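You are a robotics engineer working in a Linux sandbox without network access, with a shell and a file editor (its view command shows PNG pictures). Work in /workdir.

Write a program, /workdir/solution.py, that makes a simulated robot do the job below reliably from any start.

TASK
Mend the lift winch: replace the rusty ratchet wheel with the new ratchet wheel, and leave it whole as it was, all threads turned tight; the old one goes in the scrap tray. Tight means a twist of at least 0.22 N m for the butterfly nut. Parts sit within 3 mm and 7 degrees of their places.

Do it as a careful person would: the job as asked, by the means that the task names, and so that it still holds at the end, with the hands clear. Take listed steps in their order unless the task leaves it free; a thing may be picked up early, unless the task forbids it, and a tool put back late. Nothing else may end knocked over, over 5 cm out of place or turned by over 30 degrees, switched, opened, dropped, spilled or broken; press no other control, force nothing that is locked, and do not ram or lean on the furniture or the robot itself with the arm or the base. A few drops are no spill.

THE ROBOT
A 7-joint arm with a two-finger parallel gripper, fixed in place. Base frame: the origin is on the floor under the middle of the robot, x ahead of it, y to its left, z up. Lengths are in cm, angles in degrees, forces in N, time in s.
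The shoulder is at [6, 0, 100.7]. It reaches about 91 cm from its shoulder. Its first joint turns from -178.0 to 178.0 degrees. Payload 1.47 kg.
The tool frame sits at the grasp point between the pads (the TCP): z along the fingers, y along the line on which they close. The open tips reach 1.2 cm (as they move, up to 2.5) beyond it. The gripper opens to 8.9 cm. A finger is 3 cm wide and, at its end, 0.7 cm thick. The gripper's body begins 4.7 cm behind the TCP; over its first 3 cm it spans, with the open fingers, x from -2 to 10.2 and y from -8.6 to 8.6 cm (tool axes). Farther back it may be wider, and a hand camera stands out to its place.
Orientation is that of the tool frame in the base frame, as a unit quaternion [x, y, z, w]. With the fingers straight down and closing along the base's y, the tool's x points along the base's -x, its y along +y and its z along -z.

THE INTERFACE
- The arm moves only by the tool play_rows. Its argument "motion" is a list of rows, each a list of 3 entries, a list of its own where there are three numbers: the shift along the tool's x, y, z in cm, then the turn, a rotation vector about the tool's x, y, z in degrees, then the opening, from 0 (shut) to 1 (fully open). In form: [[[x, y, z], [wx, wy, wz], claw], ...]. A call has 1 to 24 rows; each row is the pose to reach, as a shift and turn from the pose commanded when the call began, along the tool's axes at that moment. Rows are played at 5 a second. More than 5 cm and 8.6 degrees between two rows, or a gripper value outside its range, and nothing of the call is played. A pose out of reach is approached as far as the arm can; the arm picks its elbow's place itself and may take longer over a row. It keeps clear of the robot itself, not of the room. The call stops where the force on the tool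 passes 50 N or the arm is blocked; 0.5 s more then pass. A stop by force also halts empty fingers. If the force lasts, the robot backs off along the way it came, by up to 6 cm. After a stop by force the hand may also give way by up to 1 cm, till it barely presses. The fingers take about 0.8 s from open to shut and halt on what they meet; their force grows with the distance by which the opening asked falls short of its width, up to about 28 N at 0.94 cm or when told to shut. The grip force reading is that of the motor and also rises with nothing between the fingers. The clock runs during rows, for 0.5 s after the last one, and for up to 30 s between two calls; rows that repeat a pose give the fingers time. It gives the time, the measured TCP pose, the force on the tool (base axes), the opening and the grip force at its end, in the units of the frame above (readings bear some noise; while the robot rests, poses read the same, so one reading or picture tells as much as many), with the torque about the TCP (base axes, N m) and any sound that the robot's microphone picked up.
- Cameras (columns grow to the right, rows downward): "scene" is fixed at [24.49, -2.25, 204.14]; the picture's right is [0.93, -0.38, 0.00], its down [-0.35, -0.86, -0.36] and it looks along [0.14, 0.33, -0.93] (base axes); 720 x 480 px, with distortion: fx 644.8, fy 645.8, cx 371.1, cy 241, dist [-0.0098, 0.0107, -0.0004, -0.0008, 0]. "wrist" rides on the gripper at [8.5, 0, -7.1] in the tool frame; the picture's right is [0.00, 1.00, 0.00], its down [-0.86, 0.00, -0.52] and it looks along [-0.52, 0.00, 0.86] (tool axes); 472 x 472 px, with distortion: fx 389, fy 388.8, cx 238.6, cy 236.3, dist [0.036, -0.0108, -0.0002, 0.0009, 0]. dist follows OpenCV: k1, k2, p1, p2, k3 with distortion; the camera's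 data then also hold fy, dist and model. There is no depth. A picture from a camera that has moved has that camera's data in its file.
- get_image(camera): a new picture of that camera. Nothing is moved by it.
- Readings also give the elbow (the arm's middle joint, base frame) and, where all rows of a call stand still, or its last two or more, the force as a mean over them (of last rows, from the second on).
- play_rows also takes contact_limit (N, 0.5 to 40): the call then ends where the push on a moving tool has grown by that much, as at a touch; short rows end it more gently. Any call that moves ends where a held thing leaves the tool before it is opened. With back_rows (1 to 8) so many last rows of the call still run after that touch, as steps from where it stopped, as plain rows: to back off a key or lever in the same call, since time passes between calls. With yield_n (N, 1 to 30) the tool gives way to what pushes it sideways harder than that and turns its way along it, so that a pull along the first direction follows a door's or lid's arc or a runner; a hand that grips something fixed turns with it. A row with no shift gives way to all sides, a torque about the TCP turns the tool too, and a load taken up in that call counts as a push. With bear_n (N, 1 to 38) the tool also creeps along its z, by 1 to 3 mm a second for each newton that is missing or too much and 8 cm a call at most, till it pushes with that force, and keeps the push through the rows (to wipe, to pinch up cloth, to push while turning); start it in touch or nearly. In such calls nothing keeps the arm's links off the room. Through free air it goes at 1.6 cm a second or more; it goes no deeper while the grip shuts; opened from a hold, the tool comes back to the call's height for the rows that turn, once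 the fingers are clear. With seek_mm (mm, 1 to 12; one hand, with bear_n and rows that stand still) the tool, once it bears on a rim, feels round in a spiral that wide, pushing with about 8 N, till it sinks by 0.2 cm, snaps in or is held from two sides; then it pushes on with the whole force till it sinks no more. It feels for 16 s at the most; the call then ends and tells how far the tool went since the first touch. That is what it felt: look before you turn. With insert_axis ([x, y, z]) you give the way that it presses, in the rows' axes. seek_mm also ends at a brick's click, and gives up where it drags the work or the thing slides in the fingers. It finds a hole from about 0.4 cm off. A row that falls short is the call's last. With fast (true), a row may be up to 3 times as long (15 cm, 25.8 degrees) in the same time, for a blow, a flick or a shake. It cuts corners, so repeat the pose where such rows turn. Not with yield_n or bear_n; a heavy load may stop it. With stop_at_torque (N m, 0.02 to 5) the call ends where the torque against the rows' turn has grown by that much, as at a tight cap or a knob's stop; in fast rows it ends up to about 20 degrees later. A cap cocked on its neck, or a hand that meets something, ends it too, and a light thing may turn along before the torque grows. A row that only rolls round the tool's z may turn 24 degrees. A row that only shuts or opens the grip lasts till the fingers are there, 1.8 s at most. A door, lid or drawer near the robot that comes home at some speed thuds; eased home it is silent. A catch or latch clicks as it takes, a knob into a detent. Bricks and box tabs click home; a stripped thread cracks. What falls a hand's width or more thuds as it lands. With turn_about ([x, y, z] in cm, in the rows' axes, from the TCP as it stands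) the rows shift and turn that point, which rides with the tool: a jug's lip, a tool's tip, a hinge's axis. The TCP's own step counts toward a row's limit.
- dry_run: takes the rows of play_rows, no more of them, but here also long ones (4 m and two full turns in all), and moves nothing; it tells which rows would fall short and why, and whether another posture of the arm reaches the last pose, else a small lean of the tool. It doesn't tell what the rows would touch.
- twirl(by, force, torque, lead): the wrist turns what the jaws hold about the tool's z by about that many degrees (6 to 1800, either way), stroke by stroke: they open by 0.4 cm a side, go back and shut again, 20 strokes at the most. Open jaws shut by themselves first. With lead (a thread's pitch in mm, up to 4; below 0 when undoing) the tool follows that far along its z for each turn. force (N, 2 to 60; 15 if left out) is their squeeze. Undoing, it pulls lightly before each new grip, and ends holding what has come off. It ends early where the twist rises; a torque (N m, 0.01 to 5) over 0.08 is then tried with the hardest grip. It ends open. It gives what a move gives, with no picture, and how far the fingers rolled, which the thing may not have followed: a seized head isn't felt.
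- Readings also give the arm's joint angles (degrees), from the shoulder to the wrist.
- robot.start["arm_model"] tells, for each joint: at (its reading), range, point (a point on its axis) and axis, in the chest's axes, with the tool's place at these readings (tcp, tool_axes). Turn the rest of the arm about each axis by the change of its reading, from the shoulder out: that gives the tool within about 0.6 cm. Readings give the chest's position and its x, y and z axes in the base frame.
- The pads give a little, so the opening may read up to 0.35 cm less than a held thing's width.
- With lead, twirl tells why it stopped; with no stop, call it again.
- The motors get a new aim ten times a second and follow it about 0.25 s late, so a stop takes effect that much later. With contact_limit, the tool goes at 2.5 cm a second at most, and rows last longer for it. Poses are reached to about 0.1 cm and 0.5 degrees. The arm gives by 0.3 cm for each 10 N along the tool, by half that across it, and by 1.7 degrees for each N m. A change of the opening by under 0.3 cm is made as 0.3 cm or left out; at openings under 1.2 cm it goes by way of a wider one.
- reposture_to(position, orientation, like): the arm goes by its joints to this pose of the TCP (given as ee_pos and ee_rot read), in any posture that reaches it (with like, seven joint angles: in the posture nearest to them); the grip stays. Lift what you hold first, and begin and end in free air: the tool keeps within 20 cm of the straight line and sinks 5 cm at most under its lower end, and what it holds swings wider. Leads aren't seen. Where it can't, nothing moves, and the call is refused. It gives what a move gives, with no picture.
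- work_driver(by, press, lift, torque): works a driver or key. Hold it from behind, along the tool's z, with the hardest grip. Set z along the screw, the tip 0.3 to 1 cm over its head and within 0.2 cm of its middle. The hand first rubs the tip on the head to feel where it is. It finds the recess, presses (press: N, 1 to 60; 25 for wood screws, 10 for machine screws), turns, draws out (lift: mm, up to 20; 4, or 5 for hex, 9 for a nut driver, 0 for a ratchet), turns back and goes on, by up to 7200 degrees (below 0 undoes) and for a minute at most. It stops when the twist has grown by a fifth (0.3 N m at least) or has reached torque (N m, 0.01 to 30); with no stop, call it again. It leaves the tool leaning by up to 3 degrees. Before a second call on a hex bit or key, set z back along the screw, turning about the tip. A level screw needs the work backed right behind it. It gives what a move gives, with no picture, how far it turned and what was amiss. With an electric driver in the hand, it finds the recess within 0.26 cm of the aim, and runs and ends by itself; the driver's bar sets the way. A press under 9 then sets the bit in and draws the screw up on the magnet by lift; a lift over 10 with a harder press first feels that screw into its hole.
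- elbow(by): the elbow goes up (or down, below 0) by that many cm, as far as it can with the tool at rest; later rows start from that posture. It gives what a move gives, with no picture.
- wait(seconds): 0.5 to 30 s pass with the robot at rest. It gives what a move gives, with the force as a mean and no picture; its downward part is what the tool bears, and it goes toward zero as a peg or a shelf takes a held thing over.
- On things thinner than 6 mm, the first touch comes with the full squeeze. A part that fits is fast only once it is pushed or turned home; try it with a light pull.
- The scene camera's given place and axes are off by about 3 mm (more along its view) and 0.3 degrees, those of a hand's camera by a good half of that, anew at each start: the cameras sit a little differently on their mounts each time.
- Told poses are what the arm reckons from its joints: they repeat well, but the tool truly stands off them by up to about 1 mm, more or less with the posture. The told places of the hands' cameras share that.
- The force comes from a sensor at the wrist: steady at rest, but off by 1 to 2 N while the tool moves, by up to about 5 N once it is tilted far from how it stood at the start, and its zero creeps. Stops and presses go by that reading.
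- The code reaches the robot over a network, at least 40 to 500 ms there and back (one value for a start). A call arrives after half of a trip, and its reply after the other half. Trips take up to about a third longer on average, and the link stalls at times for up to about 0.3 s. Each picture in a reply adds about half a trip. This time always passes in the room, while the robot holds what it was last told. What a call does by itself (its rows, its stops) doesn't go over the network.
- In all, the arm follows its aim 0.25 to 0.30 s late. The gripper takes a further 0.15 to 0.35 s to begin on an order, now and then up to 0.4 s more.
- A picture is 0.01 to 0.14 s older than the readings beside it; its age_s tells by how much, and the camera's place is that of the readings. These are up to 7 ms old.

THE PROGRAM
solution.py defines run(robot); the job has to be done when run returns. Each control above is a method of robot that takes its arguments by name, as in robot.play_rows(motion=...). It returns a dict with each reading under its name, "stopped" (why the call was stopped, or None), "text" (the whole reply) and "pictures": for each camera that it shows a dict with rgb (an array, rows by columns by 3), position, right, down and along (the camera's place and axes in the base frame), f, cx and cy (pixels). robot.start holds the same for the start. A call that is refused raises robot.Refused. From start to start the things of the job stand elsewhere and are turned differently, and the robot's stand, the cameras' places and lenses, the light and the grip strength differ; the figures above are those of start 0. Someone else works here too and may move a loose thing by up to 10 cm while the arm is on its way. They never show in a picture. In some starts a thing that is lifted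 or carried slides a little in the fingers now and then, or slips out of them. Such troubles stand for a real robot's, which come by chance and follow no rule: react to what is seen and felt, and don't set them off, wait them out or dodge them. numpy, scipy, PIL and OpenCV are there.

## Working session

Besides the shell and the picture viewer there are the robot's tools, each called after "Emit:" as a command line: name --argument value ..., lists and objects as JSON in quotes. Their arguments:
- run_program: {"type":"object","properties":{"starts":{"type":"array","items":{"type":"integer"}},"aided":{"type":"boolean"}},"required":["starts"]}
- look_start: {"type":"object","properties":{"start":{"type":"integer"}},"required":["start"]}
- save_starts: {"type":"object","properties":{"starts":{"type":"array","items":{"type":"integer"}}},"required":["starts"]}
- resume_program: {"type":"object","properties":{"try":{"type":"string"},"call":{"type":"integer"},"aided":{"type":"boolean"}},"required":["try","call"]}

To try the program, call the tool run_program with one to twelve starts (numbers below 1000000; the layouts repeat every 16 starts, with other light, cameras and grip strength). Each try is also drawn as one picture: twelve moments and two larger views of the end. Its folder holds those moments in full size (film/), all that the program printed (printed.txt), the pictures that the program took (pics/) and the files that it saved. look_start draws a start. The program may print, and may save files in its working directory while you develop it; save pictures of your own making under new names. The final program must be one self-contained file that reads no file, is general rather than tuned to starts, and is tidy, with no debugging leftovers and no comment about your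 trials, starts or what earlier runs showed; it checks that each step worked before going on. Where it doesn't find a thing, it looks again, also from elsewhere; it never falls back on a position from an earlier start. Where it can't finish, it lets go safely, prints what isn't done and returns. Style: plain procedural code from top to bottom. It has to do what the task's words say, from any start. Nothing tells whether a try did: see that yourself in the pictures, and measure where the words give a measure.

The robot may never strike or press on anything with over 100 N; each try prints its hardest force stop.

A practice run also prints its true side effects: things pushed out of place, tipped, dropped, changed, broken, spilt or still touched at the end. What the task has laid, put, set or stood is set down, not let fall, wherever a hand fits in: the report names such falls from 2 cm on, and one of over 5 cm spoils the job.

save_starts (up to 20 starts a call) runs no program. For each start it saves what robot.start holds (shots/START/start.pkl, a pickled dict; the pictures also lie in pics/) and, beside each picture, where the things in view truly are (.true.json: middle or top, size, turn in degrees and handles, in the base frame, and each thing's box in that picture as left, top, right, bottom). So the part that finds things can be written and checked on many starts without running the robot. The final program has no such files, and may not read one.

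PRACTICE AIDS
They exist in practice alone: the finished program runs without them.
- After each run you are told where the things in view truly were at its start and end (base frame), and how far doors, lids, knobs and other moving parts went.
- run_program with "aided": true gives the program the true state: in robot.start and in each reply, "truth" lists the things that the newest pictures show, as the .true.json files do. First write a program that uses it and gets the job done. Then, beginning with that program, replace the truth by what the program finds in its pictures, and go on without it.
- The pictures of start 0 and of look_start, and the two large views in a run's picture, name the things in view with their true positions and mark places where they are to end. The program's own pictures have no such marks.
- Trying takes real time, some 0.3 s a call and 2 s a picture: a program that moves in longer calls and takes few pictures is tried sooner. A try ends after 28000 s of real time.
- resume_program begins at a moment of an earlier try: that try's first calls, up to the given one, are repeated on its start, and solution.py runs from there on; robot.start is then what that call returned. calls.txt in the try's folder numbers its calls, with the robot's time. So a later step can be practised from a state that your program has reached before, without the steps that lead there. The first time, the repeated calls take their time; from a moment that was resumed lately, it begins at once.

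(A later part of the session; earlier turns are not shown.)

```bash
        if still_free(job, view, part, spot):
            if lay_down(job, spot):
                return
            job.table[cells_of(job, at(spot, outline(part)))] = False
    raise Trouble(f"the {part.name} can't be laid down")


def scrap(job, part):
    """Lays the part in the hand into the tray, and checks that it lies there."""
    for _ in range(3):
        hunt(job, job.tray)
        spot = pose(job.tray.frame[:3, 3] + 0.4 * Z, yaw_of(job.aim @ part.held))
        spot = in_reach(spot @ inv(part.held)) @ part.held
        if lay_down(job, spot):
            glide(job, way(job, job.aim, in_reach(raised(job.aim, 8))))
            if shows(look(job), 'rust', at(spot, part.spots[0][1])).mean() < 0.3:
                raise Lost(f"the {part.name} isn't in the tray")
            return
    raise Trouble(f"the {part.name} can't be laid in the tray")


# ---------------------------------------------------------------- putting parts on

def feel_in(job, part, seat, depth):
    """Lowers the part in the hand to depth over its seat. Where it catches, it follows the side push
    or tries a little to one side. Gives the height over the seat that it has reached."""
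    tries = [radius * spin(angle * Z) @ X for radius, step in ((0.1, 90), (0.19, 45)) for angle in range(0, 360, step)]
    centre = shift = np.zeros(3)
    for attempt in range(24):
        goal = pose(shift) @ seat @ inv(part.held)
        if attempt == 0:
            glide(job, way(job, job.aim, raised(goal, part.entry + 1.0), 2))
            job.free_force = np.array(job.reading['wrist_force'])
        creep(job, raised(goal, min(job.aim[2, 3] - goal[2, 3] + 0.3, part.entry + 0.9)), 15, 0.3)
        creep(job, raised(goal, depth - 0.4), 4 if depth else 7, 0.3)
        gap = tool_now(job)[2, 3] - goal[2, 3]
        #DBG print('feel', part.name, attempt, shift.round(2), round(gap, 2), 'err', (tool_now(job) - goal)[:2, 3].round(2), brief(job), truth_of(job, part))
        if gap > depth + 0.15 and attempt % 4 == 0:
            measure_load(job, look(job))
            gap = (tool_now(job) @ part.held)[2, 3] - seat[2, 3]
        if gap < depth + 0.15:
            break
        push = side_push(job)
        if np.linalg.norm(push) > 1.3:
            shift = shift + push * np.clip(0.022, 0.05 / np.linalg.norm(push), 0.1 / np.linalg.norm(push))
            centre = shift if gap < part.entry - 0.3 else centre
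        elif tries:
            shift = centre + job.winch[:3, :3] @ tries.pop(0)
        else:
            break
    return gap


def put_on(job, part, depth=0.0):
    """Brings the part in the hand over its seat, lowers it to depth over the seat and lets go."""
    turns = [pose(yaw=turn) for turn in range(0, 360, part.period)]
    turn = turns[handiest(job, [job.winch @ part.seat @ turn @ inv(part.held) for turn in turns], part.width + 1.6)]
    over = job.winch @ pose(Z * max(11.4 - part.seat[2, 3], 0) if not depth else 2.8 * Z) @ part.seat @ turn
    travel(job, over @ inv(part.held))
    view = look(job)
    clear = measure_load(job, view)
    others = join(job.base, *(moved(p.shape, inv(job.winch) @ p.frame) for p in job.things if p.mounted))
    winch, edges = fit([view], others, job.winch, [0.2, 0.2, 0, 0, 0, 0.5], (3, 2, 1.5),
                       moved(part.shape, tool_now(job) @ part.held)['solids'])
    #DBG print('local winch', (winch - job.winch)[:3, 3].round(3), round(yaw_of(winch) - yaw_of(job.winch), 2), round(edges, 2))
    seat = job.winch @ part.seat @ turn
    if not clear or lean_of(seat @ inv(part.held) @ inv(job.aim)) > 15:
        park(job, part)
        raise Lost(f"the {part.name} doesn't sit well in the fingers")
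    gap = feel_in(job, part, seat, depth)
    if gap > max(depth + 0.15, part.entry - 1.0):
        creep(job, raised(job.aim, 2), 15)
        park(job, part)
        raise Lost(f"the {part.name} doesn't go on")
    job.load, part.frame, part.mounted = None, raised(seat, depth), True
    set_opening(job, 1.3 if depth else part.width + 1.6)


def check_seated(job, part):
    """Looks whether a part sits on its seat."""
    glide(job, way(job, job.aim, raised(job.aim, 7), 3.5))
    view = look(job)
    cover = moved(job.base, job.winch)['solids']
    fits = [fit([view], part.shape, raised(part.frame, rise), [0.1, 0.1, 0.5, 1, 1, 3], cover=cover) for rise in (0, 0.5, 1.0, 1.8)]
    frame, edges = max(fits, key=lambda found: found[1])
    #DBG print('seated', part.name, show(inv(part.frame) @ frame), round(edges, 2), truth_of(job, part))
    return edges > 0.4 and apart(frame, part.frame)[0] < 0.28 and apart(frame, part.frame)[1] < 5


# ---------------------------------------------------------------- the butterfly nuts

NUT_TOUCH = 3.62
THREAD = 0.76
PITCH = 0.125


def roll_rows(tool, angle, step, opening):
    """Rows that turn the hand about the upright by an angle, anticlockwise from above."""
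    count = max(int(np.ceil(abs(angle) / step)), 1)
    return [(tool @ pose(yaw=-a), opening) for a in np.linspace(0, angle, count + 1)[1:]]


def turn_left(job, sense):
    """How far the wrist has still to go in a stroke."""
    return 90 - sense * wrap(yaw_of(job.aim) - bearing(job.aim))


def grip_wings(job, nut, sense):
    """Lets go, winds the wrist back and grips the wings anew, just over the hub."""
    for attempt in range(3):
        heading = bearing(nut.frame) + sense * (wrap(sense * (yaw_of(nut.frame) - bearing(nut.frame)) + 50, 180) - 50)
        goal = hand(nut.frame[:3, 3] + (NUT_TOUCH + 0.13) * Z, heading)
        rows = []
        if apart(job.aim, goal)[0] > 0.5 or lean_of(job.aim) < 179:
            travel(job, raised(goal, 1.6), 1.3)
        else:
            up = hand(goal[:3, 3] + 1.4 * Z, yaw_of(job.aim))
            rows = [(job.aim, 1.3), (up, 1.3)]
            rows += roll_rows(up, heading - bearing(up) - wrap(yaw_of(up) - bearing(up)), 23.9, 1.3)
        if job.reading['elbow'][2] < job.elbow_top - 2.5:
            play(job, rows)
            raise_elbow(job)
            job.elbow_top, rows = job.reading['elbow'][2], []
        rows += [(raised(goal, 1.4), 1.3), (raised(goal, 0.5), 1.3), (goal, 1.3), (goal, 0)]
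        stopped = play(job, rows)
        push = job.reading['wrist_force'][2] - job.free_force[2]
        #DBG print('wings', nut.name, round(nut.frame[2, 3] - (job.winch @ nut.seat)[2, 3], 2), brief(job))
        if not stopped and abs(job.reading['opening'] - nut.width) < 0.2 and push < 14:
            if push > 3:
                nut.frame = raised(nut.frame, 0.03 * push)
                play(job, [(raised(goal, 0.03 * push), 0)])
            return
        set_opening(job, 2.2)
        glide(job, way(job, job.aim, raised(goal, 6), 3))
        if not read_wings(job, nut, [look(job)], nut.frame[2, 3] - (job.winch @ nut.seat)[2, 3]):
            break
    nut.mounted, nut.frame, nut.last_seen = False, None, nut.frame
    raise Lost(f"the {nut.name} isn't on its thread")


def turn_nut(job, nut, angle, step, **options):
    """Turns the gripped nut, anticlockwise from above, and follows its thread. Tells whether it was stopped."""
    before, seat = yaw_of(job.aim), (job.winch @ nut.seat)[2, 3]
    stopped = play(job, roll_rows(job.aim, angle, step, 0), **options)
    turned = angle + wrap(yaw_of(job.aim) - before - angle)
    rise = np.clip(nut.frame[2, 3] - seat + PITCH * turned / 360, 0, THREAD + 0.1)
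    nut.frame = pose([*nut.frame[:2, 3], seat + rise], yaw_of(job.aim))
    return stopped


def start_strokes(job, nut):
    """Brings the open fingers over a nut; gives the torque that the wrist reads with nothing to turn."""
    if apart(job.aim, nut.frame)[0] > 5:
        travel(job, hand(nut.frame[:3, 3] + (NUT_TOUCH + 1.8) * Z, yaw_of(job.aim)), 1.3)
    job.free_force, torque = rest(job)
    job.elbow_top = job.reading['elbow'][2]
    return torque[2]


def unscrew(job, nut):
    """Turns a nut up its thread until it lifts off, and keeps hold of it."""
    start_strokes(job, nut)
    seat = (job.winch @ nut.seat)[2, 3]
    for stroke in range(24):
        grip_wings(job, nut, 1)
        if stroke == 0:
            turn_nut(job, nut, 36, 6)
        turn_nut(job, nut, turn_left(job, 1), 23.9)
        if nut.frame[2, 3] - seat > THREAD - 0.09:
            gripped = job.aim
            if not creep(job, raised(gripped, 0.9), 4, 0.15):
                job.load, nut.mounted, nut.held = nut, False, centred(nut, inv(gripped) @ nut.frame)
                return
            #DBG print('lift', brief(job))
    raise Trouble(f"the {nut.name} doesn't come off")


def snug_up(job, nut, zero):
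    """Turns on in small steps while the twist rises; tells whether the nut is tight."""
    for _ in range(25):
        twist = rest(job)[1][2] - zero
        #DBG print('snug', round(twist, 2), brief(job), truth_of(job, nut))
        if twist > 0.33 or twist < 0.06:
            return twist > 0.33
        turn_nut(job, nut, -4 if twist < 0.2 else -1.5, 4)
    return False


def tighten(job, nut):
    """Turns a nut down its thread until it's tight."""
    zero = start_strokes(job, nut)
    seat = (job.winch @ nut.seat)[2, 3]
    for stroke in range(26):
        grip_wings(job, nut, -1)
        near = nut.frame[2, 3] - seat < 0.27
        for _ in range(4):
            stopped = turn_nut(job, nut, -turn_left(job, -1), 12 if near else 23.9, stop_at_torque=0.12 if near else 0.25)
            if (stopped or near) and snug_up(job, nut, zero):
                set_opening(job, 1.3)
                return
            if turn_left(job, -1) < 10:
                break
    raise Trouble(f"the {nut.name} doesn't get tight")


# ---------------------------------------------------------------- the job

def remove(job, part):
    """Takes a part off the winch: the rusty wheel goes into the tray, the others onto the table."""
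    for _ in range(5):
        try:
            if not part.mounted:
                pick_up(job, part)
            elif part in (job.crank_nut, job.guard_nut):
                unscrew(job, part)
            else:
                draw_off(job, part)
            (scrap if part is job.rusty_wheel else park)(job, part)
            return
        except Lost as why:
            print(f'{why}; looking for it')
    raise Trouble(f"the {part.name} keeps getting away")


def install(job, part):
    """Puts a part onto the winch; a nut is turned tight."""
    for _ in range(6):
        try:
            (draw_off if part.mounted else pick_up)(job, part)
            if part in (job.crank_nut, job.guard_nut):
                put_on(job, part, THREAD)
                tighten(job, part)
            else:
                put_on(job, part)
            part.frame = pose((job.winch @ part.seat)[:3, 3], yaw_of(part.frame))
            if check_seated(job, part):
                return
        except Lost as why:
            print(f'{why}; fetching it anew')
    raise Trouble(f"the {part.name} doesn't get seated")


def withdraw(job):
    """Lays down what the hand still holds and takes the hand clear."""
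    try:
        if job.load and not job.load.mounted:
            park(job, job.load)
    except (Trouble, Lost, job.robot.Refused):
        if job.load:
            creep(job, raised(job.aim, -20), 4, 0.5)
    job.load = None
    set_opening(job, min(job.reading['opening'] + 1.6, WIDEST))
    if job.winch is not None:
        play(job, [(tool, job.opening) for tool in way(job, job.aim, in_reach(raised(job.aim, job.winch[2, 3] + 28 - job.aim[2, 3])))])


def run(robot):
    job = SimpleNamespace(robot=robot, reading=robot.start, opening=robot.start['opening'], load=None, fix=np.eye(4),
                          winch=None, base=base_shape(), tint=None, table=np.zeros(GRID, bool), card=np.zeros((0, 3)),
                          crank_nut=make_nut("crank's nut", [0, 0, 8.8]), guard_nut=make_nut("guard's nut", [4.6, 0, 5.9]),
                          crank=make_crank(), guard=make_guard(), tray=make_tray(),
                          rusty_wheel=make_wheel('rusty wheel', 'rust'), new_wheel=make_wheel('new wheel', 'grey'))
    job.aim = tool_now(job)
    coming_off = [job.crank_nut, job.crank, job.guard_nut, job.guard, job.rusty_wheel]
    going_on = [job.new_wheel, job.guard, job.guard_nut, job.crank, job.crank_nut]
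    job.things = coming_off + [job.new_wheel, job.tray]
    for part in coming_off:
        part.mounted = True
    steps = [(remove, part) for part in coming_off] + [(install, part) for part in going_on]
    try:
        survey(job)
        while steps:
            step, part = steps[0]
            #DBG print('=====', step.__name__, part.name, job.reading['time'])
            step(job, part)
            steps.pop(0)
        print('The new wheel is in, the rusty one is in the tray, and both nuts are tight.')
    except (Trouble, Lost, robot.Refused) as why:
        #DBG traceback.print_exc(file=sys.stdout)
        print(f'Stopped: {why}. Not done: ' + ', '.join(f'{step.__name__} the {part.name}' for step, part in steps) + '.')
    withdraw(job)
EOF
cat > debug.py <<'EOF'


import pickle, sys, traceback
np.set_printoptions(precision=2, suppress=True, linewidth=200)
COUNT=[0]
def brief(job):
    r=job.reading
    return f"t={r['time']} p={r['ee_pos']} yaw={yaw_of(tool_now(job)):.1f} F={r['wrist_force']} T={r['torque']} op={r['opening']} j={np.round(r['joint angles']).astype(int).tolist()}"
def show(fr):
    if fr is None: return 'None'
    return f"{np.round(fr[:3,3],2)} ypr {np.round(Rotation.from_matrix(fr[:3,:3]).as_euler('ZYX',degrees=True),1)}"
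def truth_of(job,part):
    key={'crank':'crank','ratchet guard':'guard','new wheel':'new','rusty wheel':'rusty','scrap tray':'tray'}.get(part.name,'nut')
    return [(t.get('centre'), t['yaw'], t.get('tilt')) for t in job.reading.get('truth', []) if key in t['name']] or ''
def log_play(job,motion,options):
    r=job.reading
    extra=[l for l in r['text'].split('\n') if not l.split(':')[0] in ('time','ee_pos','ee_rot','wrist_force','torque','opening','grip_force','joint angles','elbow') and not l.startswith('joints allow') and not l.startswith('truth')]
    with open('plays.txt','a') as f:
        f.write(f"{len(motion)} {options} {brief(job)} err={(tool_now(job)-job.aim)[:3,3].round(2)} load={job.load.name if job.load else None} {extra}\n")
    for l in extra:
        if 'force on the tool changed' not in l and 'torque grew' not in l and 'mean' not in l: print('   !!', r['time'], l[:200])
def log_look(job,picture):
    COUNT[0]+=1
    state={k:v for k,v in job.reading.items() if k!='pictures'}
    know=dict(winch=job.winch,fix=job.fix,tint=job.tint,table=job.table,card=job.card,load=job.load.name if job.load else None,things={t.name:dict(frame=t.frame,mounted=t.mounted,held=getattr(t,'held',None)) for t in job.things})
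    pickle.dump(dict(pictures={'wrist':picture},state=state,know=know),open(f'v{COUNT[0]:02d}.pkl','wb'))
    cv2.imwrite(f'v{COUNT[0]:02d}.jpg',picture['rgb'][:,:,::-1],[1,92])
    print(f'   [v{COUNT[0]:02d}] t={job.reading["time"]}')
def log_map(job,name,card):
    im=np.dstack([card*200,job.table*160,card*200]).astype(np.uint8).transpose(1,0,2)[::-1]
    cv2.imwrite(name+'.png',cv2.resize(im,None,fx=3,fy=3,interpolation=cv2.INTER_NEAREST))
EOF
cat > mk.py <<'EOF'
import sys,re
final='final' in sys.argv
extra=[a for a in sys.argv[1:] if a.endswith('.py')]
s=''.join(open('/workdir/dev/'+f).read() for f in ['core.py','models.py','find.py','motion.py','job.py'])
if final: s=re.sub(r'(?m)^ *#DBG.*\n','',s)
else: s=s.replace('#DBG ','')+''.join(open('/workdir/dev/'+f).read() for f in ['debug.py']+extra)
open('/workdir/solution.py','w').write(s)
open('/workdir/dev/sol.py','w').write(s)
EOF
python3 mk.py; python3 -m pyflakes ../solution.py 2>&1 | head; python3 t8.py | tail -12
```

```text
python3.13: No module named pyflakes
15 scene [ 1.03 -0.33 -1.9 ] -0.4 m=0.77 c=0.73 t=1.0 | wrist [-0.02  0.09 -0.5 ] 0.5 m=0.73 c=0.69 t=1.4
/w0.pkl (array([ 0.03,  0.06, -0.34]), np.float64(0.2), 0.78, array([0.77], dtype=float32)) 27.370000000000005 0.7256946563720703
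/w1.pkl (array([-0.01,  0.11,  0.31]), np.float64(1.6), 0.53, array([0.77], dtype=float32)) 22.450000000000003 0.8230223655700684
w10.pkl (array([ 0.07,  0.36, -0.37]), np.float64(0.4), 0.62, array([0.59], dtype=float32)) 18.409999999999997 3.5476186275482178
/w2.pkl (array([-0.01,  0.01, -0.4 ]), np.float64(-0.0), 0.71, array([0.69], dtype=float32)) 27.340000000000003 0.8813319206237793
/w3.pkl (array([-0.02,  0.07, -0.38]), np.float64(-0.2), 0.7, array([0.68], dtype=float32)) 25.760000000000005 1.320404291152954
/w4.pkl (array([ 0.08,  0.15, -0.32]), np.float64(0.1), 0.9, array([0.99], dtype=float32)) 28.900000000000006 0.7821261882781982
/w5.pkl (array([-0.06,  0.12, -0.4 ]), np.float64(0.1), 0.71, array([0.71], dtype=float32)) 25.689999999999998 1.2770795822143555
/w6.pkl (array([-0.04,  0.14, -0.32]), np.float64(0.1), 0.9, array([0.98], dtype=float32)) 25.739999999999995 0.8498294353485107
/w7.pkl (array([-0.08,  0.2 , -0.31]), np.float64(0.1), 0.85, array([0.87], dtype=float32)) 21.260000000000005 0.7964072227478027
/w8.pkl (array([ 0.11,  0.01, -0.27]), np.float64(0.1), 0.9, array([0.99], dtype=float32)) 28.930000000000007 0.7002248764038086
/w9.pkl (array([ 0.03,  0.13, -0.4 ]), np.float64(0.1), 0.72, array([0.65], dtype=float32)) 25.709999999999994 1.148571491241455
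```

```bash
cd /workdir/dev && ls -la && wc -l core.py models.py find.py motion.py job.py debug.py mk.py && cat mk.py core.py
```

```text
total 11448
drwxr-xr-x 2 agent agent    4096 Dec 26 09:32 .
drwxr-xr-x 7 agent agent    4096 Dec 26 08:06 ..
-rw-r--r-- 1 agent agent   12234 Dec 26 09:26 core.py
-rw-r--r-- 1 agent agent    2665 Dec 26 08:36 dbg.py
-rw-r--r-- 1 agent agent    2175 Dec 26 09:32 debug.py
-rw-r--r-- 1 agent agent    1071 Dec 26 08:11 e1.py
-rw-r--r-- 1 agent agent    1103 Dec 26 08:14 e2.py
-rw-r--r-- 1 agent agent    2424 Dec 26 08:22 e3.py
-rw-r--r-- 1 agent agent    2666 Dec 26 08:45 e4.py
-rw-r--r-- 1 agent agent    4733 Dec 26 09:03 e5.py
-rw-r--r-- 1 agent agent    3255 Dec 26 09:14 e6.py
-rw-r--r-- 1 agent agent    1373 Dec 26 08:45 exp_common.py
-rw-r--r-- 1 agent agent    4570 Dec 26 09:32 find.py
-rw-r--r-- 1 agent agent     440 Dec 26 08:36 fix0.pkl
-rw-r--r-- 1 agent agent   29307 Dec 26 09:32 job.py
-rw-r--r-- 1 agent agent    4481 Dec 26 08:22 lib.py
-rw-r--r-- 1 agent agent     424 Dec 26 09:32 mk.py
-rw-r--r-- 1 agent agent    6218 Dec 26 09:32 models.py
-rw-r--r-- 1 agent agent     561 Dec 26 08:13 mont.py
-rw-r--r-- 1 agent agent    6828 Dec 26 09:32 motion.py
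-rw-r--r-- 1 agent agent 1770887 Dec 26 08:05 scenes0.png
-rw-r--r-- 1 agent agent 1982262 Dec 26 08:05 scenes1.png
-rw-r--r-- 1 agent agent 1937878 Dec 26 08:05 scenes2.png
-rw-r--r-- 1 agent agent 1780113 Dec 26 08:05 scenes3.png
-rw-r--r-- 1 agent agent   61207 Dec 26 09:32 sol.py
-rw-r--r-- 1 agent agent    1326 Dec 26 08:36 t1.py
-rw-r--r-- 1 agent agent    2018 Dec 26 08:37 t2.py
-rw-r--r-- 1 agent agent    3975 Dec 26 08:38 t3.py
-rw-r--r-- 1 agent agent     611 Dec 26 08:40 t4.py
-rw-r--r-- 1 agent agent    1352 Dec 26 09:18 t5.py
-rw-r--r-- 1 agent agent    1111 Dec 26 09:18 t6.py
-rw-r--r-- 1 agent agent    1707 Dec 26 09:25 t7.py
-rw-r--r-- 1 agent agent    1302 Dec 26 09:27 t8.py
-rw-r--r-- 1 agent agent    1368 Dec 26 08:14 tools.py
-rw-r--r-- 1 agent agent  600983 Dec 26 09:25 v.png
-rw-r--r-- 1 agent agent 2208758 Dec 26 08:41 v2.png
-rw-r--r-- 1 agent agent 1188887 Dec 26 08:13 v3.png
  281 core.py
  113 models.py
   86 find.py
  161 motion.py
  637 job.py
   31 debug.py
    8 mk.py
 1317 total
import sys,re
final='final' in sys.argv
extra=[a for a in sys.argv[1:] if a.endswith('.py')]
s=''.join(open('/workdir/dev/'+f).read() for f in ['core.py','models.py','find.py','motion.py','job.py'])
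if final: s=re.sub(r'(?m)^ *#DBG.*\n','',s)
else: s=s.replace('#DBG ','')+''.join(open('/workdir/dev/'+f).read() for f in ['debug.py']+extra)
open('/workdir/solution.py','w').write(s)
open('/workdir/dev/sol.py','w').write(s)
"""Mends the lift winch: takes it apart down to the rusty ratchet wheel, scraps that, fits the new
wheel and builds the winch up again. Lengths are in cm, angles in degrees, forces in N, twists in N m."""
from types import SimpleNamespace

import cv2
import numpy as np
from scipy.spatial.transform import Rotation

X, Y, Z = np.eye(3)


# ---------------------------------------------------------------- poses
# A pose is a 4 x 4 matrix.

def spin(vector):
    return Rotation.from_rotvec(np.asarray(vector, float), degrees=True).as_matrix()


def pose(place=(0, 0, 0), yaw=0.0, pitch=0.0, roll=0.0):
    out = np.eye(4)
    out[:3, :3] = spin(yaw * Z) @ spin(pitch * Y) @ spin(roll * X)
    out[:3, 3] = place
    return out


def hand(place, heading=0.0, pitch=0.0):
    """The tool pose with the fingers down and the camera's side toward the heading."""
    return pose(place, heading, pitch, 180)


def raised(frame, by):
    return pose(by * Z) @ frame


def inv(frame):
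    return np.linalg.inv(frame)


def at(frame, points):
    return np.asarray(points, float) @ frame[:3, :3].T + frame[:3, 3]


def nudged(frame, step):
    """The pose shifted by step[:3] and turned about its own origin by step[3:] (outer axes)."""
    out = frame.copy()
    out[:3, :3] = spin(step[3:]) @ frame[:3, :3]
    out[:3, 3] += step[:3]
    return out


def yaw_of(frame):
    return np.degrees(np.arctan2(frame[1, 0], frame[0, 0]))


def lean_of(frame):
    return np.degrees(np.arccos(np.clip(frame[2, 2], -1, 1)))


def apart(a, b):
    """The distance and the angle between two poses."""
    return np.linalg.norm(a[:3, 3] - b[:3, 3]), np.degrees(Rotation.from_matrix(a[:3, :3].T @ b[:3, :3]).magnitude())


def wrap(angle, period=360.0):
    return (angle + period / 2) % period - period / 2


# ---------------------------------------------------------------- shapes
# A shape has edge points with their directions, convex solids that hide things, and round posts
# whose outlines depend on the view.

def join(*shapes):
    return {'points': np.vstack([s['points'] for s in shapes]),
            'along': np.vstack([s['along'] for s in shapes]),
            'solids': [x for s in shapes for x in s['solids']],
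            'posts': [x for s in shapes for x in s['posts']]}


def wire(corners, step=0.25, closed=True):
    corners = np.asarray(corners, float)
    points, along = [np.zeros((0, 3))], [np.zeros((0, 3))]
    for a, b in zip(corners if closed else corners[:-1], np.roll(corners, -1, axis=0)):
        length = np.linalg.norm(b - a)
        n = max(1, round(length / step))
        points.append(a + np.outer((np.arange(n) + 0.5) / n, b - a))
        along.append(np.tile((b - a) / length, (n, 1)))
    return {'points': np.vstack(points), 'along': np.vstack(along), 'solids': [], 'posts': []}


def level(outline, z):
    return np.column_stack([outline, np.full(len(outline), z)])


def oblong(x0, x1, y0, y1):
    return np.array([[x0, y0], [x1, y0], [x1, y1], [x0, y1]], float)


def circle(x, y, radius, n=24):
    angle = (np.arange(n) + 0.5) * 2 * np.pi / n
    return np.column_stack([x + radius * np.cos(angle), y + radius * np.sin(angle)])


def solid(outline, z0, z1):
    """A convex upright prism (outline anticlockwise) that only hides; it adds no edges."""
    side = np.roll(outline, -1, axis=0) - outline
    normals = np.column_stack([side[:, 1], -side[:, 0]]) / np.linalg.norm(side, axis=1)[:, None]
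    planes = np.vstack([np.column_stack([level(normals, 0), -np.sum(normals * outline, axis=1)]),
                        [0, 0, 1, -z1], [0, 0, -1, z0]])
    return dict(wire([]), solids=[planes])


def prism(outline, z0, z1, step=0.25):
    return join(solid(outline, z0, z1), wire(level(outline, z1), step), wire(level(outline, z0), step))


def post(x, y, radius, z0, z1, n=24, foot=True):
    outline = circle(x, y, radius, n)
    rims = [wire(level(outline, z), 9) for z in ([z0, z1] if foot else [z1])]
    sides = dict(wire([]), posts=[(np.array([x, y, z0], float), np.array([x, y, z1], float), radius)])
    return join(solid(outline, z0, z1), sides, *rims)


def moved(shape, frame):
    return {'points': at(frame, shape['points']), 'along': shape['along'] @ frame[:3, :3].T,
            'solids': [planes @ inv(frame) for planes in shape['solids']],
            'posts': [(at(frame, a), at(frame, b), radius) for a, b, radius in shape['posts']]}


def hidden(points, eye, solids, skin=0.04):
    out = np.zeros(len(points), bool)
    for planes in solids:
        height = points @ planes[:, :3].T + planes[:, 3] + skin
        rate = (eye - points) @ planes[:, :3].T
        cross = -height / np.where(np.abs(rate) < 1e-9, 1e-9, rate)
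        enter = np.where(rate <= -1e-9, cross, 0).max(axis=1)
        leave = np.where(rate > -1e-9, cross, 1).min(axis=1)
        out |= np.maximum(enter, 0) < np.minimum(leave, 1)
    return out


def fingers(opening):
    """The gripper in the tool frame, a little oversize, as something that hides."""
    half, tip = opening / 2, tip_depth(opening)
    parts = []
    for side in (-1, 1):
        for width, thick, z0, z1 in ((1.62, 0.85, tip - 2.0, tip + 0.12), (1.7, 1.5, tip - 4.2, tip - 1.55),
                                     (2.0, 2.6, tip - 9.0, tip - 3.5)):
            y0, y1 = sorted([side * (half - 0.1), side * (half + thick)])
            parts.append(solid(oblong(-width, width, y0, y1), z0, z1))
    return join(*parts)


def tip_depth(opening):
    """How far the finger tips reach beyond the TCP."""
    return float(np.interp(opening, [0, 0.8, 1.8, 2.7, 3.6, 4.4, 5.3, 7.1, 8.9],
                           [2.45, 2.5, 2.52, 2.51, 2.45, 2.38, 2.25, 1.85, 1.24]))


# ---------------------------------------------------------------- pictures

def make_view(picture, fix=np.eye(4), screen=()):
    camera = pose(picture['position'])
    axes = np.column_stack([picture['right'], picture['down'], picture['along']])
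    camera[:3, :3] = Rotation.from_matrix(axes).as_matrix()
    rgb = np.asarray(picture['rgb'], np.float32)
    return {'told': camera, 'camera': camera @ fix, 'screen': list(screen),
            'focal': np.array([picture['f'], picture.get('fy', picture['f'])]),
            'centre': np.array([picture['cx'], picture['cy']]),
            'dist': np.array(picture.get('dist', np.zeros(5)), float),
            'rgb': cv2.GaussianBlur(rgb, (0, 0), 0.8)}


def project(view, points, camera=None):
    local = at(inv(view['camera'] if camera is None else camera), points)
    depth = np.maximum(local[..., 2], 0.5)
    x, y = np.clip(local[..., 0] / depth, -1.5, 1.5), np.clip(local[..., 1] / depth, -1.5, 1.5)
    k1, k2, p1, p2, k3 = view['dist']
    r2 = x * x + y * y
    gain = 1 + r2 * (k1 + r2 * (k2 + r2 * k3))
    bent = np.stack([x * gain + 2 * p1 * x * y + p2 * (r2 + 2 * x * x),
                     y * gain + p1 * (r2 + 2 * y * y) + 2 * p2 * x * y], axis=-1)
    return bent * view['focal'] + view['centre']


def seen_from(view, frame):
    """The same view, told in the coordinates of another frame."""
    return dict(view, camera=inv(frame) @ view['camera'], screen=[planes @ frame for planes in view['screen']])


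def in_frame(view, pixels, margin=3):
    rows, columns = view['rgb'].shape[:2]
    return np.all((pixels > margin) & (pixels < np.array([columns, rows]) - 1 - margin), axis=-1)


def sample(image, pixels):
    pixels = np.asarray(pixels, np.float32)
    return cv2.remap(image, pixels[..., 0], pixels[..., 1], cv2.INTER_LINEAR, borderMode=cv2.BORDER_REPLICATE)


def edges_in_view(view, shape, frame, cover=()):
    """The shape's edge points that the view can show: own coordinates, pixels and pixel normals."""
    eye = at(inv(frame), view['camera'][:3, 3])
    points, along = [shape['points']], [shape['along']]
    for a, b, radius in shape['posts']:
        axis = (b - a) / np.linalg.norm(b - a)
        out = eye - a - axis * (axis @ (eye - a))
        far = np.linalg.norm(out)
        if far > 2 * radius:
            out, near = out / far, radius / far
            for side in (-1, 1):
                offset = radius * (near * out + side * np.sqrt(1 - near ** 2) * np.cross(axis, out))
                line = wire([a + offset, b + offset], 0.2, closed=False)
                points.append(line['points'])
                along.append(line['along'])
    points, along = np.vstack(points), np.vstack(along)
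    world = at(frame, points)
    pixels = project(view, world)
    tangent = project(view, at(frame, points + 0.05 * along)) - pixels
    length = np.linalg.norm(tangent, axis=1)
    keep = in_frame(view, pixels) & (length > 0.3 * np.median(length))
    keep[keep] = ~hidden(points[keep], eye, shape['solids'])
    keep[keep] = ~hidden(world[keep], view['camera'][:3, 3], view['screen'] + list(cover))
    tangent = tangent[keep] / length[keep, None]
    return points[keep], pixels[keep], np.column_stack([-tangent[:, 1], tangent[:, 0]])


def match_edges(view, pixels, normals, reach):
    """For each expected edge point: how far along its normal the picture's edge lies, and its strength."""
    offsets = np.arange(-reach - 1.5, reach + 1.51, 0.5)
    tangent = np.column_stack([normals[:, 1], -normals[:, 0]])
    profile = sum(sample(view['rgb'], pixels[:, None] + offsets[:, None] * normals[:, None] + k * tangent[:, None])
                  for k in (-1.2, 0, 1.2)) / 3
    slope = np.linalg.norm(profile[:, 2:] - profile[:, :-2], axis=2)
    slope /= 0.6 + profile.mean(axis=(1, 2))[:, None] / 250
    before, middle, after = slope[:, :-2], slope[:, 1:-1], slope[:, 2:]
    offsets = offsets[2:-2]
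    worth = np.sqrt(middle) * ((middle >= before) & (middle > after)) * np.exp(-(offsets / reach) ** 2)
    rows, best = np.arange(len(pixels)), worth.argmax(axis=1)
    a, b, c = before[rows, best], middle[rows, best], after[rows, best]
    shift = offsets[best] + 0.25 * np.clip((c - a) / np.maximum(2 * b - a - c, 1e-6), -1, 1)
    return shift, np.where(worth[rows, best] > 0, np.clip((b - 2.0) / 6.0, 0, 1), 0)


def fit(views, shape, frame, slack, reaches=(6, 4, 2.5, 1.5), cover=(), camera_slack=None):
    """Pulls a shape's pose onto the edges in the views.

    slack says how far each of the pose's six values may be off (0 holds it). With camera_slack the
    camera's place on its mount is fitted too, and the views are updated. Gives the pose and the share
    of the visible edge points that lie on an edge of the picture."""
    slack = np.concatenate([slack, np.zeros(6) if camera_slack is None else camera_slack]).astype(float)
    free = np.flatnonzero(slack)
    cameras = [view['camera'] for view in views]
    values = np.zeros(12)

    def misses(values, found):
        body, mount = nudged(frame, values[:6]), nudged(np.eye(4), values[6:])
        return np.concatenate([np.sum((project(views[k], at(body, points), cameras[k] @ mount) - goals) * normals, 1)
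                               for k, points, goals, normals, _ in found])

    for reach in reaches:
        found = []
        for k, view in enumerate(views):
            points, pixels, normals = edges_in_view(view, shape, nudged(frame, values[:6]), cover)
            if len(points) >= 8:
                shift, strength = match_edges(view, pixels, normals, reach)
                found.append((k, points, pixels + shift[:, None] * normals, normals, strength))
        if not found:
            return frame, 0.0
        strength = np.concatenate([f[4] for f in found])
        miss = misses(values, found)
        slopes = np.column_stack([(misses(values + 0.01 * np.eye(12)[i], found) - miss) / 0.01 for i in free])
        prior = np.diag((2.0 / slack[free]) ** 2)
        step = np.zeros(len(free))
        for width in np.geomspace(reach, max(0.2 * reach, 0.4), 8):
            weight = strength / (1 + ((miss + slopes @ step) / width) ** 2) ** 2
            step = -np.linalg.solve(slopes.T @ (weight[:, None] * slopes) + prior,
                                    slopes.T @ (weight * miss) + prior @ values[free])
        values[free] += step
        for view, camera in zip(views, cameras):
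            view['camera'] = camera @ nudged(np.eye(4), values[6:])
    return nudged(frame, values[:6]), float(np.mean(strength * (np.abs(misses(values, found)) < 1.0)))
```

```bash
cd /workdir/dev && cat models.py find.py
```

```text
# ---------------------------------------------------------------- the winch and its parts
# The winch's frame lies on the table under the spindle, with x toward the guard's stud.
# A part's frame lies at the bottom of its bore (for the guard: under its large hole).

def base_shape():
    shapes = [prism(oblong(-8.5, 8.5, -5.98, 5.98), 0, 0.45), prism(oblong(-6.2, 6.6, -4.17, 4.17), 3.56, 3.98),
              solid(oblong(-5.8, 6.0, -3.9, 3.9), 0.4, 3.7), wire(level(oblong(-3.04, 3.04, -5.75, -4.3), 0.45)),
              solid(oblong(-0.6, 0.6, -0.6, 0.6), 4, 8.6), wire(level(oblong(-0.5, 0.5, -0.5, 0.5), 8.8)),
              post(0, 0, 0.31, 8.6, 9.97, 12, False), post(4.6, 0, 0.31, 4, 7.03, 12, False)]
    for x in (-7.45, 7.45):
        for y in (-4.84, 4.84):
            shapes += [wire(level(circle(x, y, 0.96), 0.65), 9), solid(circle(x, y, 0.8, 8), 0.4, 1.15)]
    return join(*shapes)


def wheel_shape():
    angle = np.radians(np.repeat(np.arange(12) * 30.0, 2) + np.tile([0, 1.6], 12))
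    radius = np.tile([2.426, 1.965], 12)
    teeth = np.column_stack([radius * np.cos(angle), radius * np.sin(angle)])
    return join(wire(level(teeth, 0.82), 0.2), solid(circle(0, 0, 1.9, 12), 0, 0.8), post(0, 0, 1.19, 0.82, 2.2),
                wire(level(oblong(-0.625, 0.625, -0.625, 0.625), 2.2), 0.12))


def guard_shape():
    top = oblong(-3, 6.2, -2.9, 2.9)
    shapes = [wire(level(top, 1.9)), solid(top, 1.6, 1.9), wire(level(circle(0, 0, 1.28), 1.9), 9),
              wire(level(circle(4.6, 0, 0.478, 12), 1.9), 9)]
    for y in (-2.9, 2.9):
        shapes += [solid(oblong(-3, 6.2, *sorted([y, 0.9 * y])), 0, 1.9),
                   wire([[-3, y, 1.9], [-3, y, 0], [6.2, y, 0], [6.2, y, 1.9]], closed=False)]
    return join(*shapes)


def crank_shape():
    return join(post(0, 0, 1.46, 0, 2.62), wire(level(oblong(-0.63, 0.63, -0.63, 0.63), 2.62), 0.2),
                prism(oblong(-10.46, -1.0, -0.88, 0.88), 2.14, 2.56), post(-9.47, 0, 1.12, 3.3, 5.8, foot=False),
                solid(circle(-9.47, 0, 1.0, 12), 2.56, 6.5))


def nut_shape():
    outline = np.array([[0.81, 0.06], [1.84, 1.22], [1.78, 1.86], [1.64, 2.08], [1.02, 1.96], [0.6, 1.0]])
    ribs = [wire([[x, z, -0.19], [x, z, 0.19]], 0.12, closed=False) for x, z in outline[[1, 3, 4]]]
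    wing = moved(join(prism(outline, -0.19, 0.19, 0.15), *ribs), pose(roll=90))
    return join(wing, moved(wing, pose(yaw=180)), post(0, 0, 0.83, 0, 1.07), wire(level(circle(0, 0, 0.49, 16), 1.07), 9))


def tray_shape():
    return join(wire(level(oblong(-6.48, 6.48, -4.99, 4.99), 2.8)), wire(level(oblong(-6.25, 6.25, -4.76, 4.76), 2.8)))


def resting(shape, spots, pitch=0.0, roll=0.0):
    """The pose in which a part, so tipped, lies on the level z = 0 with its first colour over the origin."""
    frame = pose(pitch=pitch, roll=roll)
    middle = at(frame, spots[0][1]).mean(axis=0)
    lowest = at(frame, np.vstack([shape['points'], *(points for _, points in spots)]))[:, 2].min()
    return pose([-middle[0], -middle[1], -lowest]) @ frame


def thing(name, shape, spots, period, tips=((0, 0),), **facts):
    """spots: (colour, points that show it); period: the turn after which it looks the same;
    tips: the pitch and roll of each way that it can lie, upright first. A part also has its seat on the
    winch, its grips (tool poses), its width in the grip and the height over the seat at which it enters."""
    spots = [(colour, np.asarray(points, float)) for colour, points in spots]
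    return SimpleNamespace(name=name, shape=shape, spots=spots, period=period, frame=None, mounted=False,
                           rests=[resting(shape, spots, *tip) for tip in tips], **facts)


def make_wheel(name, colour):
    shape = wheel_shape()
    body = np.vstack([level(circle(0, 0, 1.7, 12), 0.82), level(circle(0, 0, 1.7, 4), 0), level(circle(0, 0, 1, 8), 2.2)])
    grips = [pose(yaw=heading) @ pose([0, 0, 1.0 + 1.5 * np.sin(np.radians(lean))], pitch=-lean) @ hand([0, 0, 2.51])
             for lean in (0, 12, 24) for heading in range(0, 360, 15)]
    return thing(name, shape, [(colour, body)], 90, seat=pose([0, 0, 4]), grips=grips, width=2.33, entry=4.8, round=True)


def make_guard():
    top = [[x, y, 1.9] for x in (-2.5, -1, 1, 2.5, 4, 5.7) for y in (-2.4, -1.6, 1.6, 2.4)]
    return thing('ratchet guard', guard_shape(), [('yellow', top)], 360, seat=pose([0, 0, 4]),
                 grips=[hand([1.6, 0, 2.45]), hand([1.6, 0, 2.45], 180)], width=5.81, entry=1.5, round=False)


def make_crank():
    handle = [[-9.47 + x, y, z] for x, y in circle(0, 0, 0.7, 4) for z in (3.5, 5, 6.5)]
    steel = np.vstack([level(circle(0, 0, 1.1, 6), 2.6), [[x, 0, 2.4] for x in range(-7, -1)]])
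    return thing('crank', crank_shape(), [('red', handle), ('grey', steel)], 360, tips=[(-12.8, 0)],
                 seat=pose([0, 0, 6.2]), grips=[hand([-3.9, 0, 3.72]), hand([-3.9, 0, 3.72], 180)],
                 width=1.8, entry=2.6, round=False)


def make_nut(name, seat):
    body = np.vstack([level(circle(0, 0, 0.65, 6), 1), [[x, 0, abs(x) + 0.15] for x in (-1.6, -1.3, -1, 1, 1.3, 1.6)]])
    return thing(name, nut_shape(), [('yellow', body)], 180, seat=pose(seat),
                 grips=[hand([0, 0, 3.7]), hand([0, 0, 3.7], 180)], width=0.41, entry=1.15, round=False)


def make_tray():
    floor = [[x, y, 0] for x in (-5.8, -3, 3, 5.8) for y in (-4.3, 0, 4.3)]
    rim = [[x, y, 2.8] for x in (-6, 0, 6) for y in (-4.7, 4.7)]
    return thing('scrap tray', tray_shape(), [('red', floor + rim)], 180,
                 grips=[hand([0, 0, 9], heading) for heading in range(0, 360, 30)])


def make_winch(parts):
    """The whole winch, with the given parts on their seats."""
    guard = [[x, y, 5.9] for x in (-2, 0, 2, 4, 5.7) for y in (-2.3, 2.3)]
    plate = [[x, y, 0.45] for x in (-5.5, -4, 4, 5.5) for y in (-5.3, 5.3)] + \
            [[x, y, 0.45] for x in (-7.8, 7.8) for y in (-3, -1.5, 1.5, 3)] + \
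            [[x, y, 4] for x in (-5.3, -2, 2, 5) for y in (-3.6, 3.6)]
    handle = [[-9.47, 0, z] for z in (10, 11, 12)]
    shape = join(base_shape(), *(moved(part.shape, part.seat) for part in parts))
    return thing('winch', shape, [('yellow', guard), ('blue', plate), ('red', handle)], 360)


# ---------------------------------------------------------------- finding things in a picture

def tints(view):
    """How red, how yellow and how bright each pixel is."""
    light = np.log(cv2.GaussianBlur(view['rgb'], (0, 0), 0.7) + 4)
    return np.dstack([light[..., 0] - light[..., 1], light[..., 1] - light[..., 2], light[..., 1]])


def paint(view, table_tint):
    """Sorts the pixels into colours, judged against the table's tint."""
    red, yellow, bright = np.moveaxis(tints(view) - table_tint, -1, 0)
    warm = red + yellow
    masks = {'table': (np.abs(warm) < 0.12) & (np.abs(red - yellow) < 0.12) & (bright < 0.45),
             'yellow': (yellow > 0.2) & (red < 0.3), 'red': (red > 0.33) & (yellow < 0.1),
             'rust': (red > 0.12) & (red < 0.36) & (np.abs(yellow - 0.09) < 0.13),
             'blue': warm < -0.27, 'grey': (warm < -0.12) & (warm > -0.45), 'paper': (bright > 0.4) & (warm < 0)}
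    view['colours'] = {name: np.pad(mask[1:-1, 1:-1], 1).astype(np.float32) for name, mask in masks.items()}


def shows(view, colour, points):
    """For each point, whether the picture has that colour there."""
    pixels = project(view, points).reshape(-1, 2)
    columns, rows = np.clip(np.round(pixels), 0, np.array(view['rgb'].shape[1::-1]) - 1).astype(int).T
    return view['colours'][colour][rows, columns].reshape(np.shape(points)[:-1])


def colour_match(view, thing, frame, shifts=np.zeros((1, 3))):
    """For the pose moved by each of the shifts: how well the thing's colours show there, and end at its rim."""
    outward = level(circle(0, 0, 1, 12), 0)
    total = 0
    for colour, points in thing.spots:
        inside = at(frame, points)
        around = inside[(inside @ outward.T).argmax(axis=0)] + 1.6 * outward
        total += len(points) * (shows(view, colour, inside + shifts[:, None]).mean(axis=1)
                                - 0.6 * shows(view, colour, around + shifts[:, None]).mean(axis=1))
    return total / sum(len(points) for _, points in thing.spots)


def search(view, thing, places, slack, rests=None):
    """The best pose of a thing that lies at one of the places, with its merit (0 to 1)."""
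    frames = [pose(yaw=yaw) @ rest for k, rest in enumerate(rests or thing.rests)
              for yaw in range(0, 360 if k else thing.period, 10)]
    colour, points = thing.spots[0]
    places = places[shows(view, colour, places + at(frames[0], points).mean(axis=0)) > 0]
    places = np.random.default_rng(0).permutation(places)[:4000]
    best = None, 0.0
    if len(places):
        match = np.array([colour_match(view, thing, frame, places) for frame in frames])
        for _ in range(3):
            centre = places[match.max(axis=0).argmax()]
            near = np.linalg.norm(places - centre, axis=1) < 3
            local = np.where(near, match, 0)
            for k in np.argsort(-local.max(axis=1))[:9]:
                if local[k].max() > max(0.45, best[1] - 0.15):
                    guess = pose(places[local[k].argmax()]) @ frames[k]
                    best = max(best, refine(view, thing, guess, slack), key=lambda found: found[1])
            match[:, near] = 0
    return best


def refine(view, thing, guess, slack, cover=()):
    """A thing's pose near a guess, with a merit that counts both its edges and its colours."""
    doubt = 0.25 + 0.06 * np.abs(thing.shape['points']).max()
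    pixels_per_cm = view['focal'][0] / np.linalg.norm(view['camera'][:3, 3] - guess[:3, 3])
    reaches = np.geomspace(np.clip(doubt * pixels_per_cm, 4, 14), 1.5, 6)
    frame, edges = fit([view], thing.shape, guess, slack, reaches, cover)
    return frame, float(np.sqrt(edges * max(colour_match(view, thing, frame)[0], 0)))


def lattice(xs, ys, zs):
    return np.stack(np.meshgrid(xs, ys, zs, indexing='ij'), axis=-1).reshape(-1, 3).astype(float)


def spot_winch(view, winch, heights):
    """The winch's pose in a view, on a table at one of the heights, with its merit."""
    paint(view, np.median(tints(view).reshape(-1, 3), axis=0))
    frame, merit = search(view, winch, lattice(range(-90, 90), range(-90, 90), heights), [2, 2, 3, 0, 0, 8])
    if frame is not None:
        middle = at(frame, winch.spots[0][1]).mean(axis=0)
        ray = middle - view['camera'][:3, 3]
        along = np.outer(np.linspace(-0.1, 0.1, 21), ray) + middle - 5.9 * Z
        places = (along[:, None] + lattice(*[np.arange(-1.5, 1.6, 0.3)] * 2, [0])).reshape(-1, 3)
        frame, merit = max((frame, merit), search(view, winch, places, [2, 2, 3, 0, 0, 8]), key=lambda found: found[1])
    return frame, merit
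```

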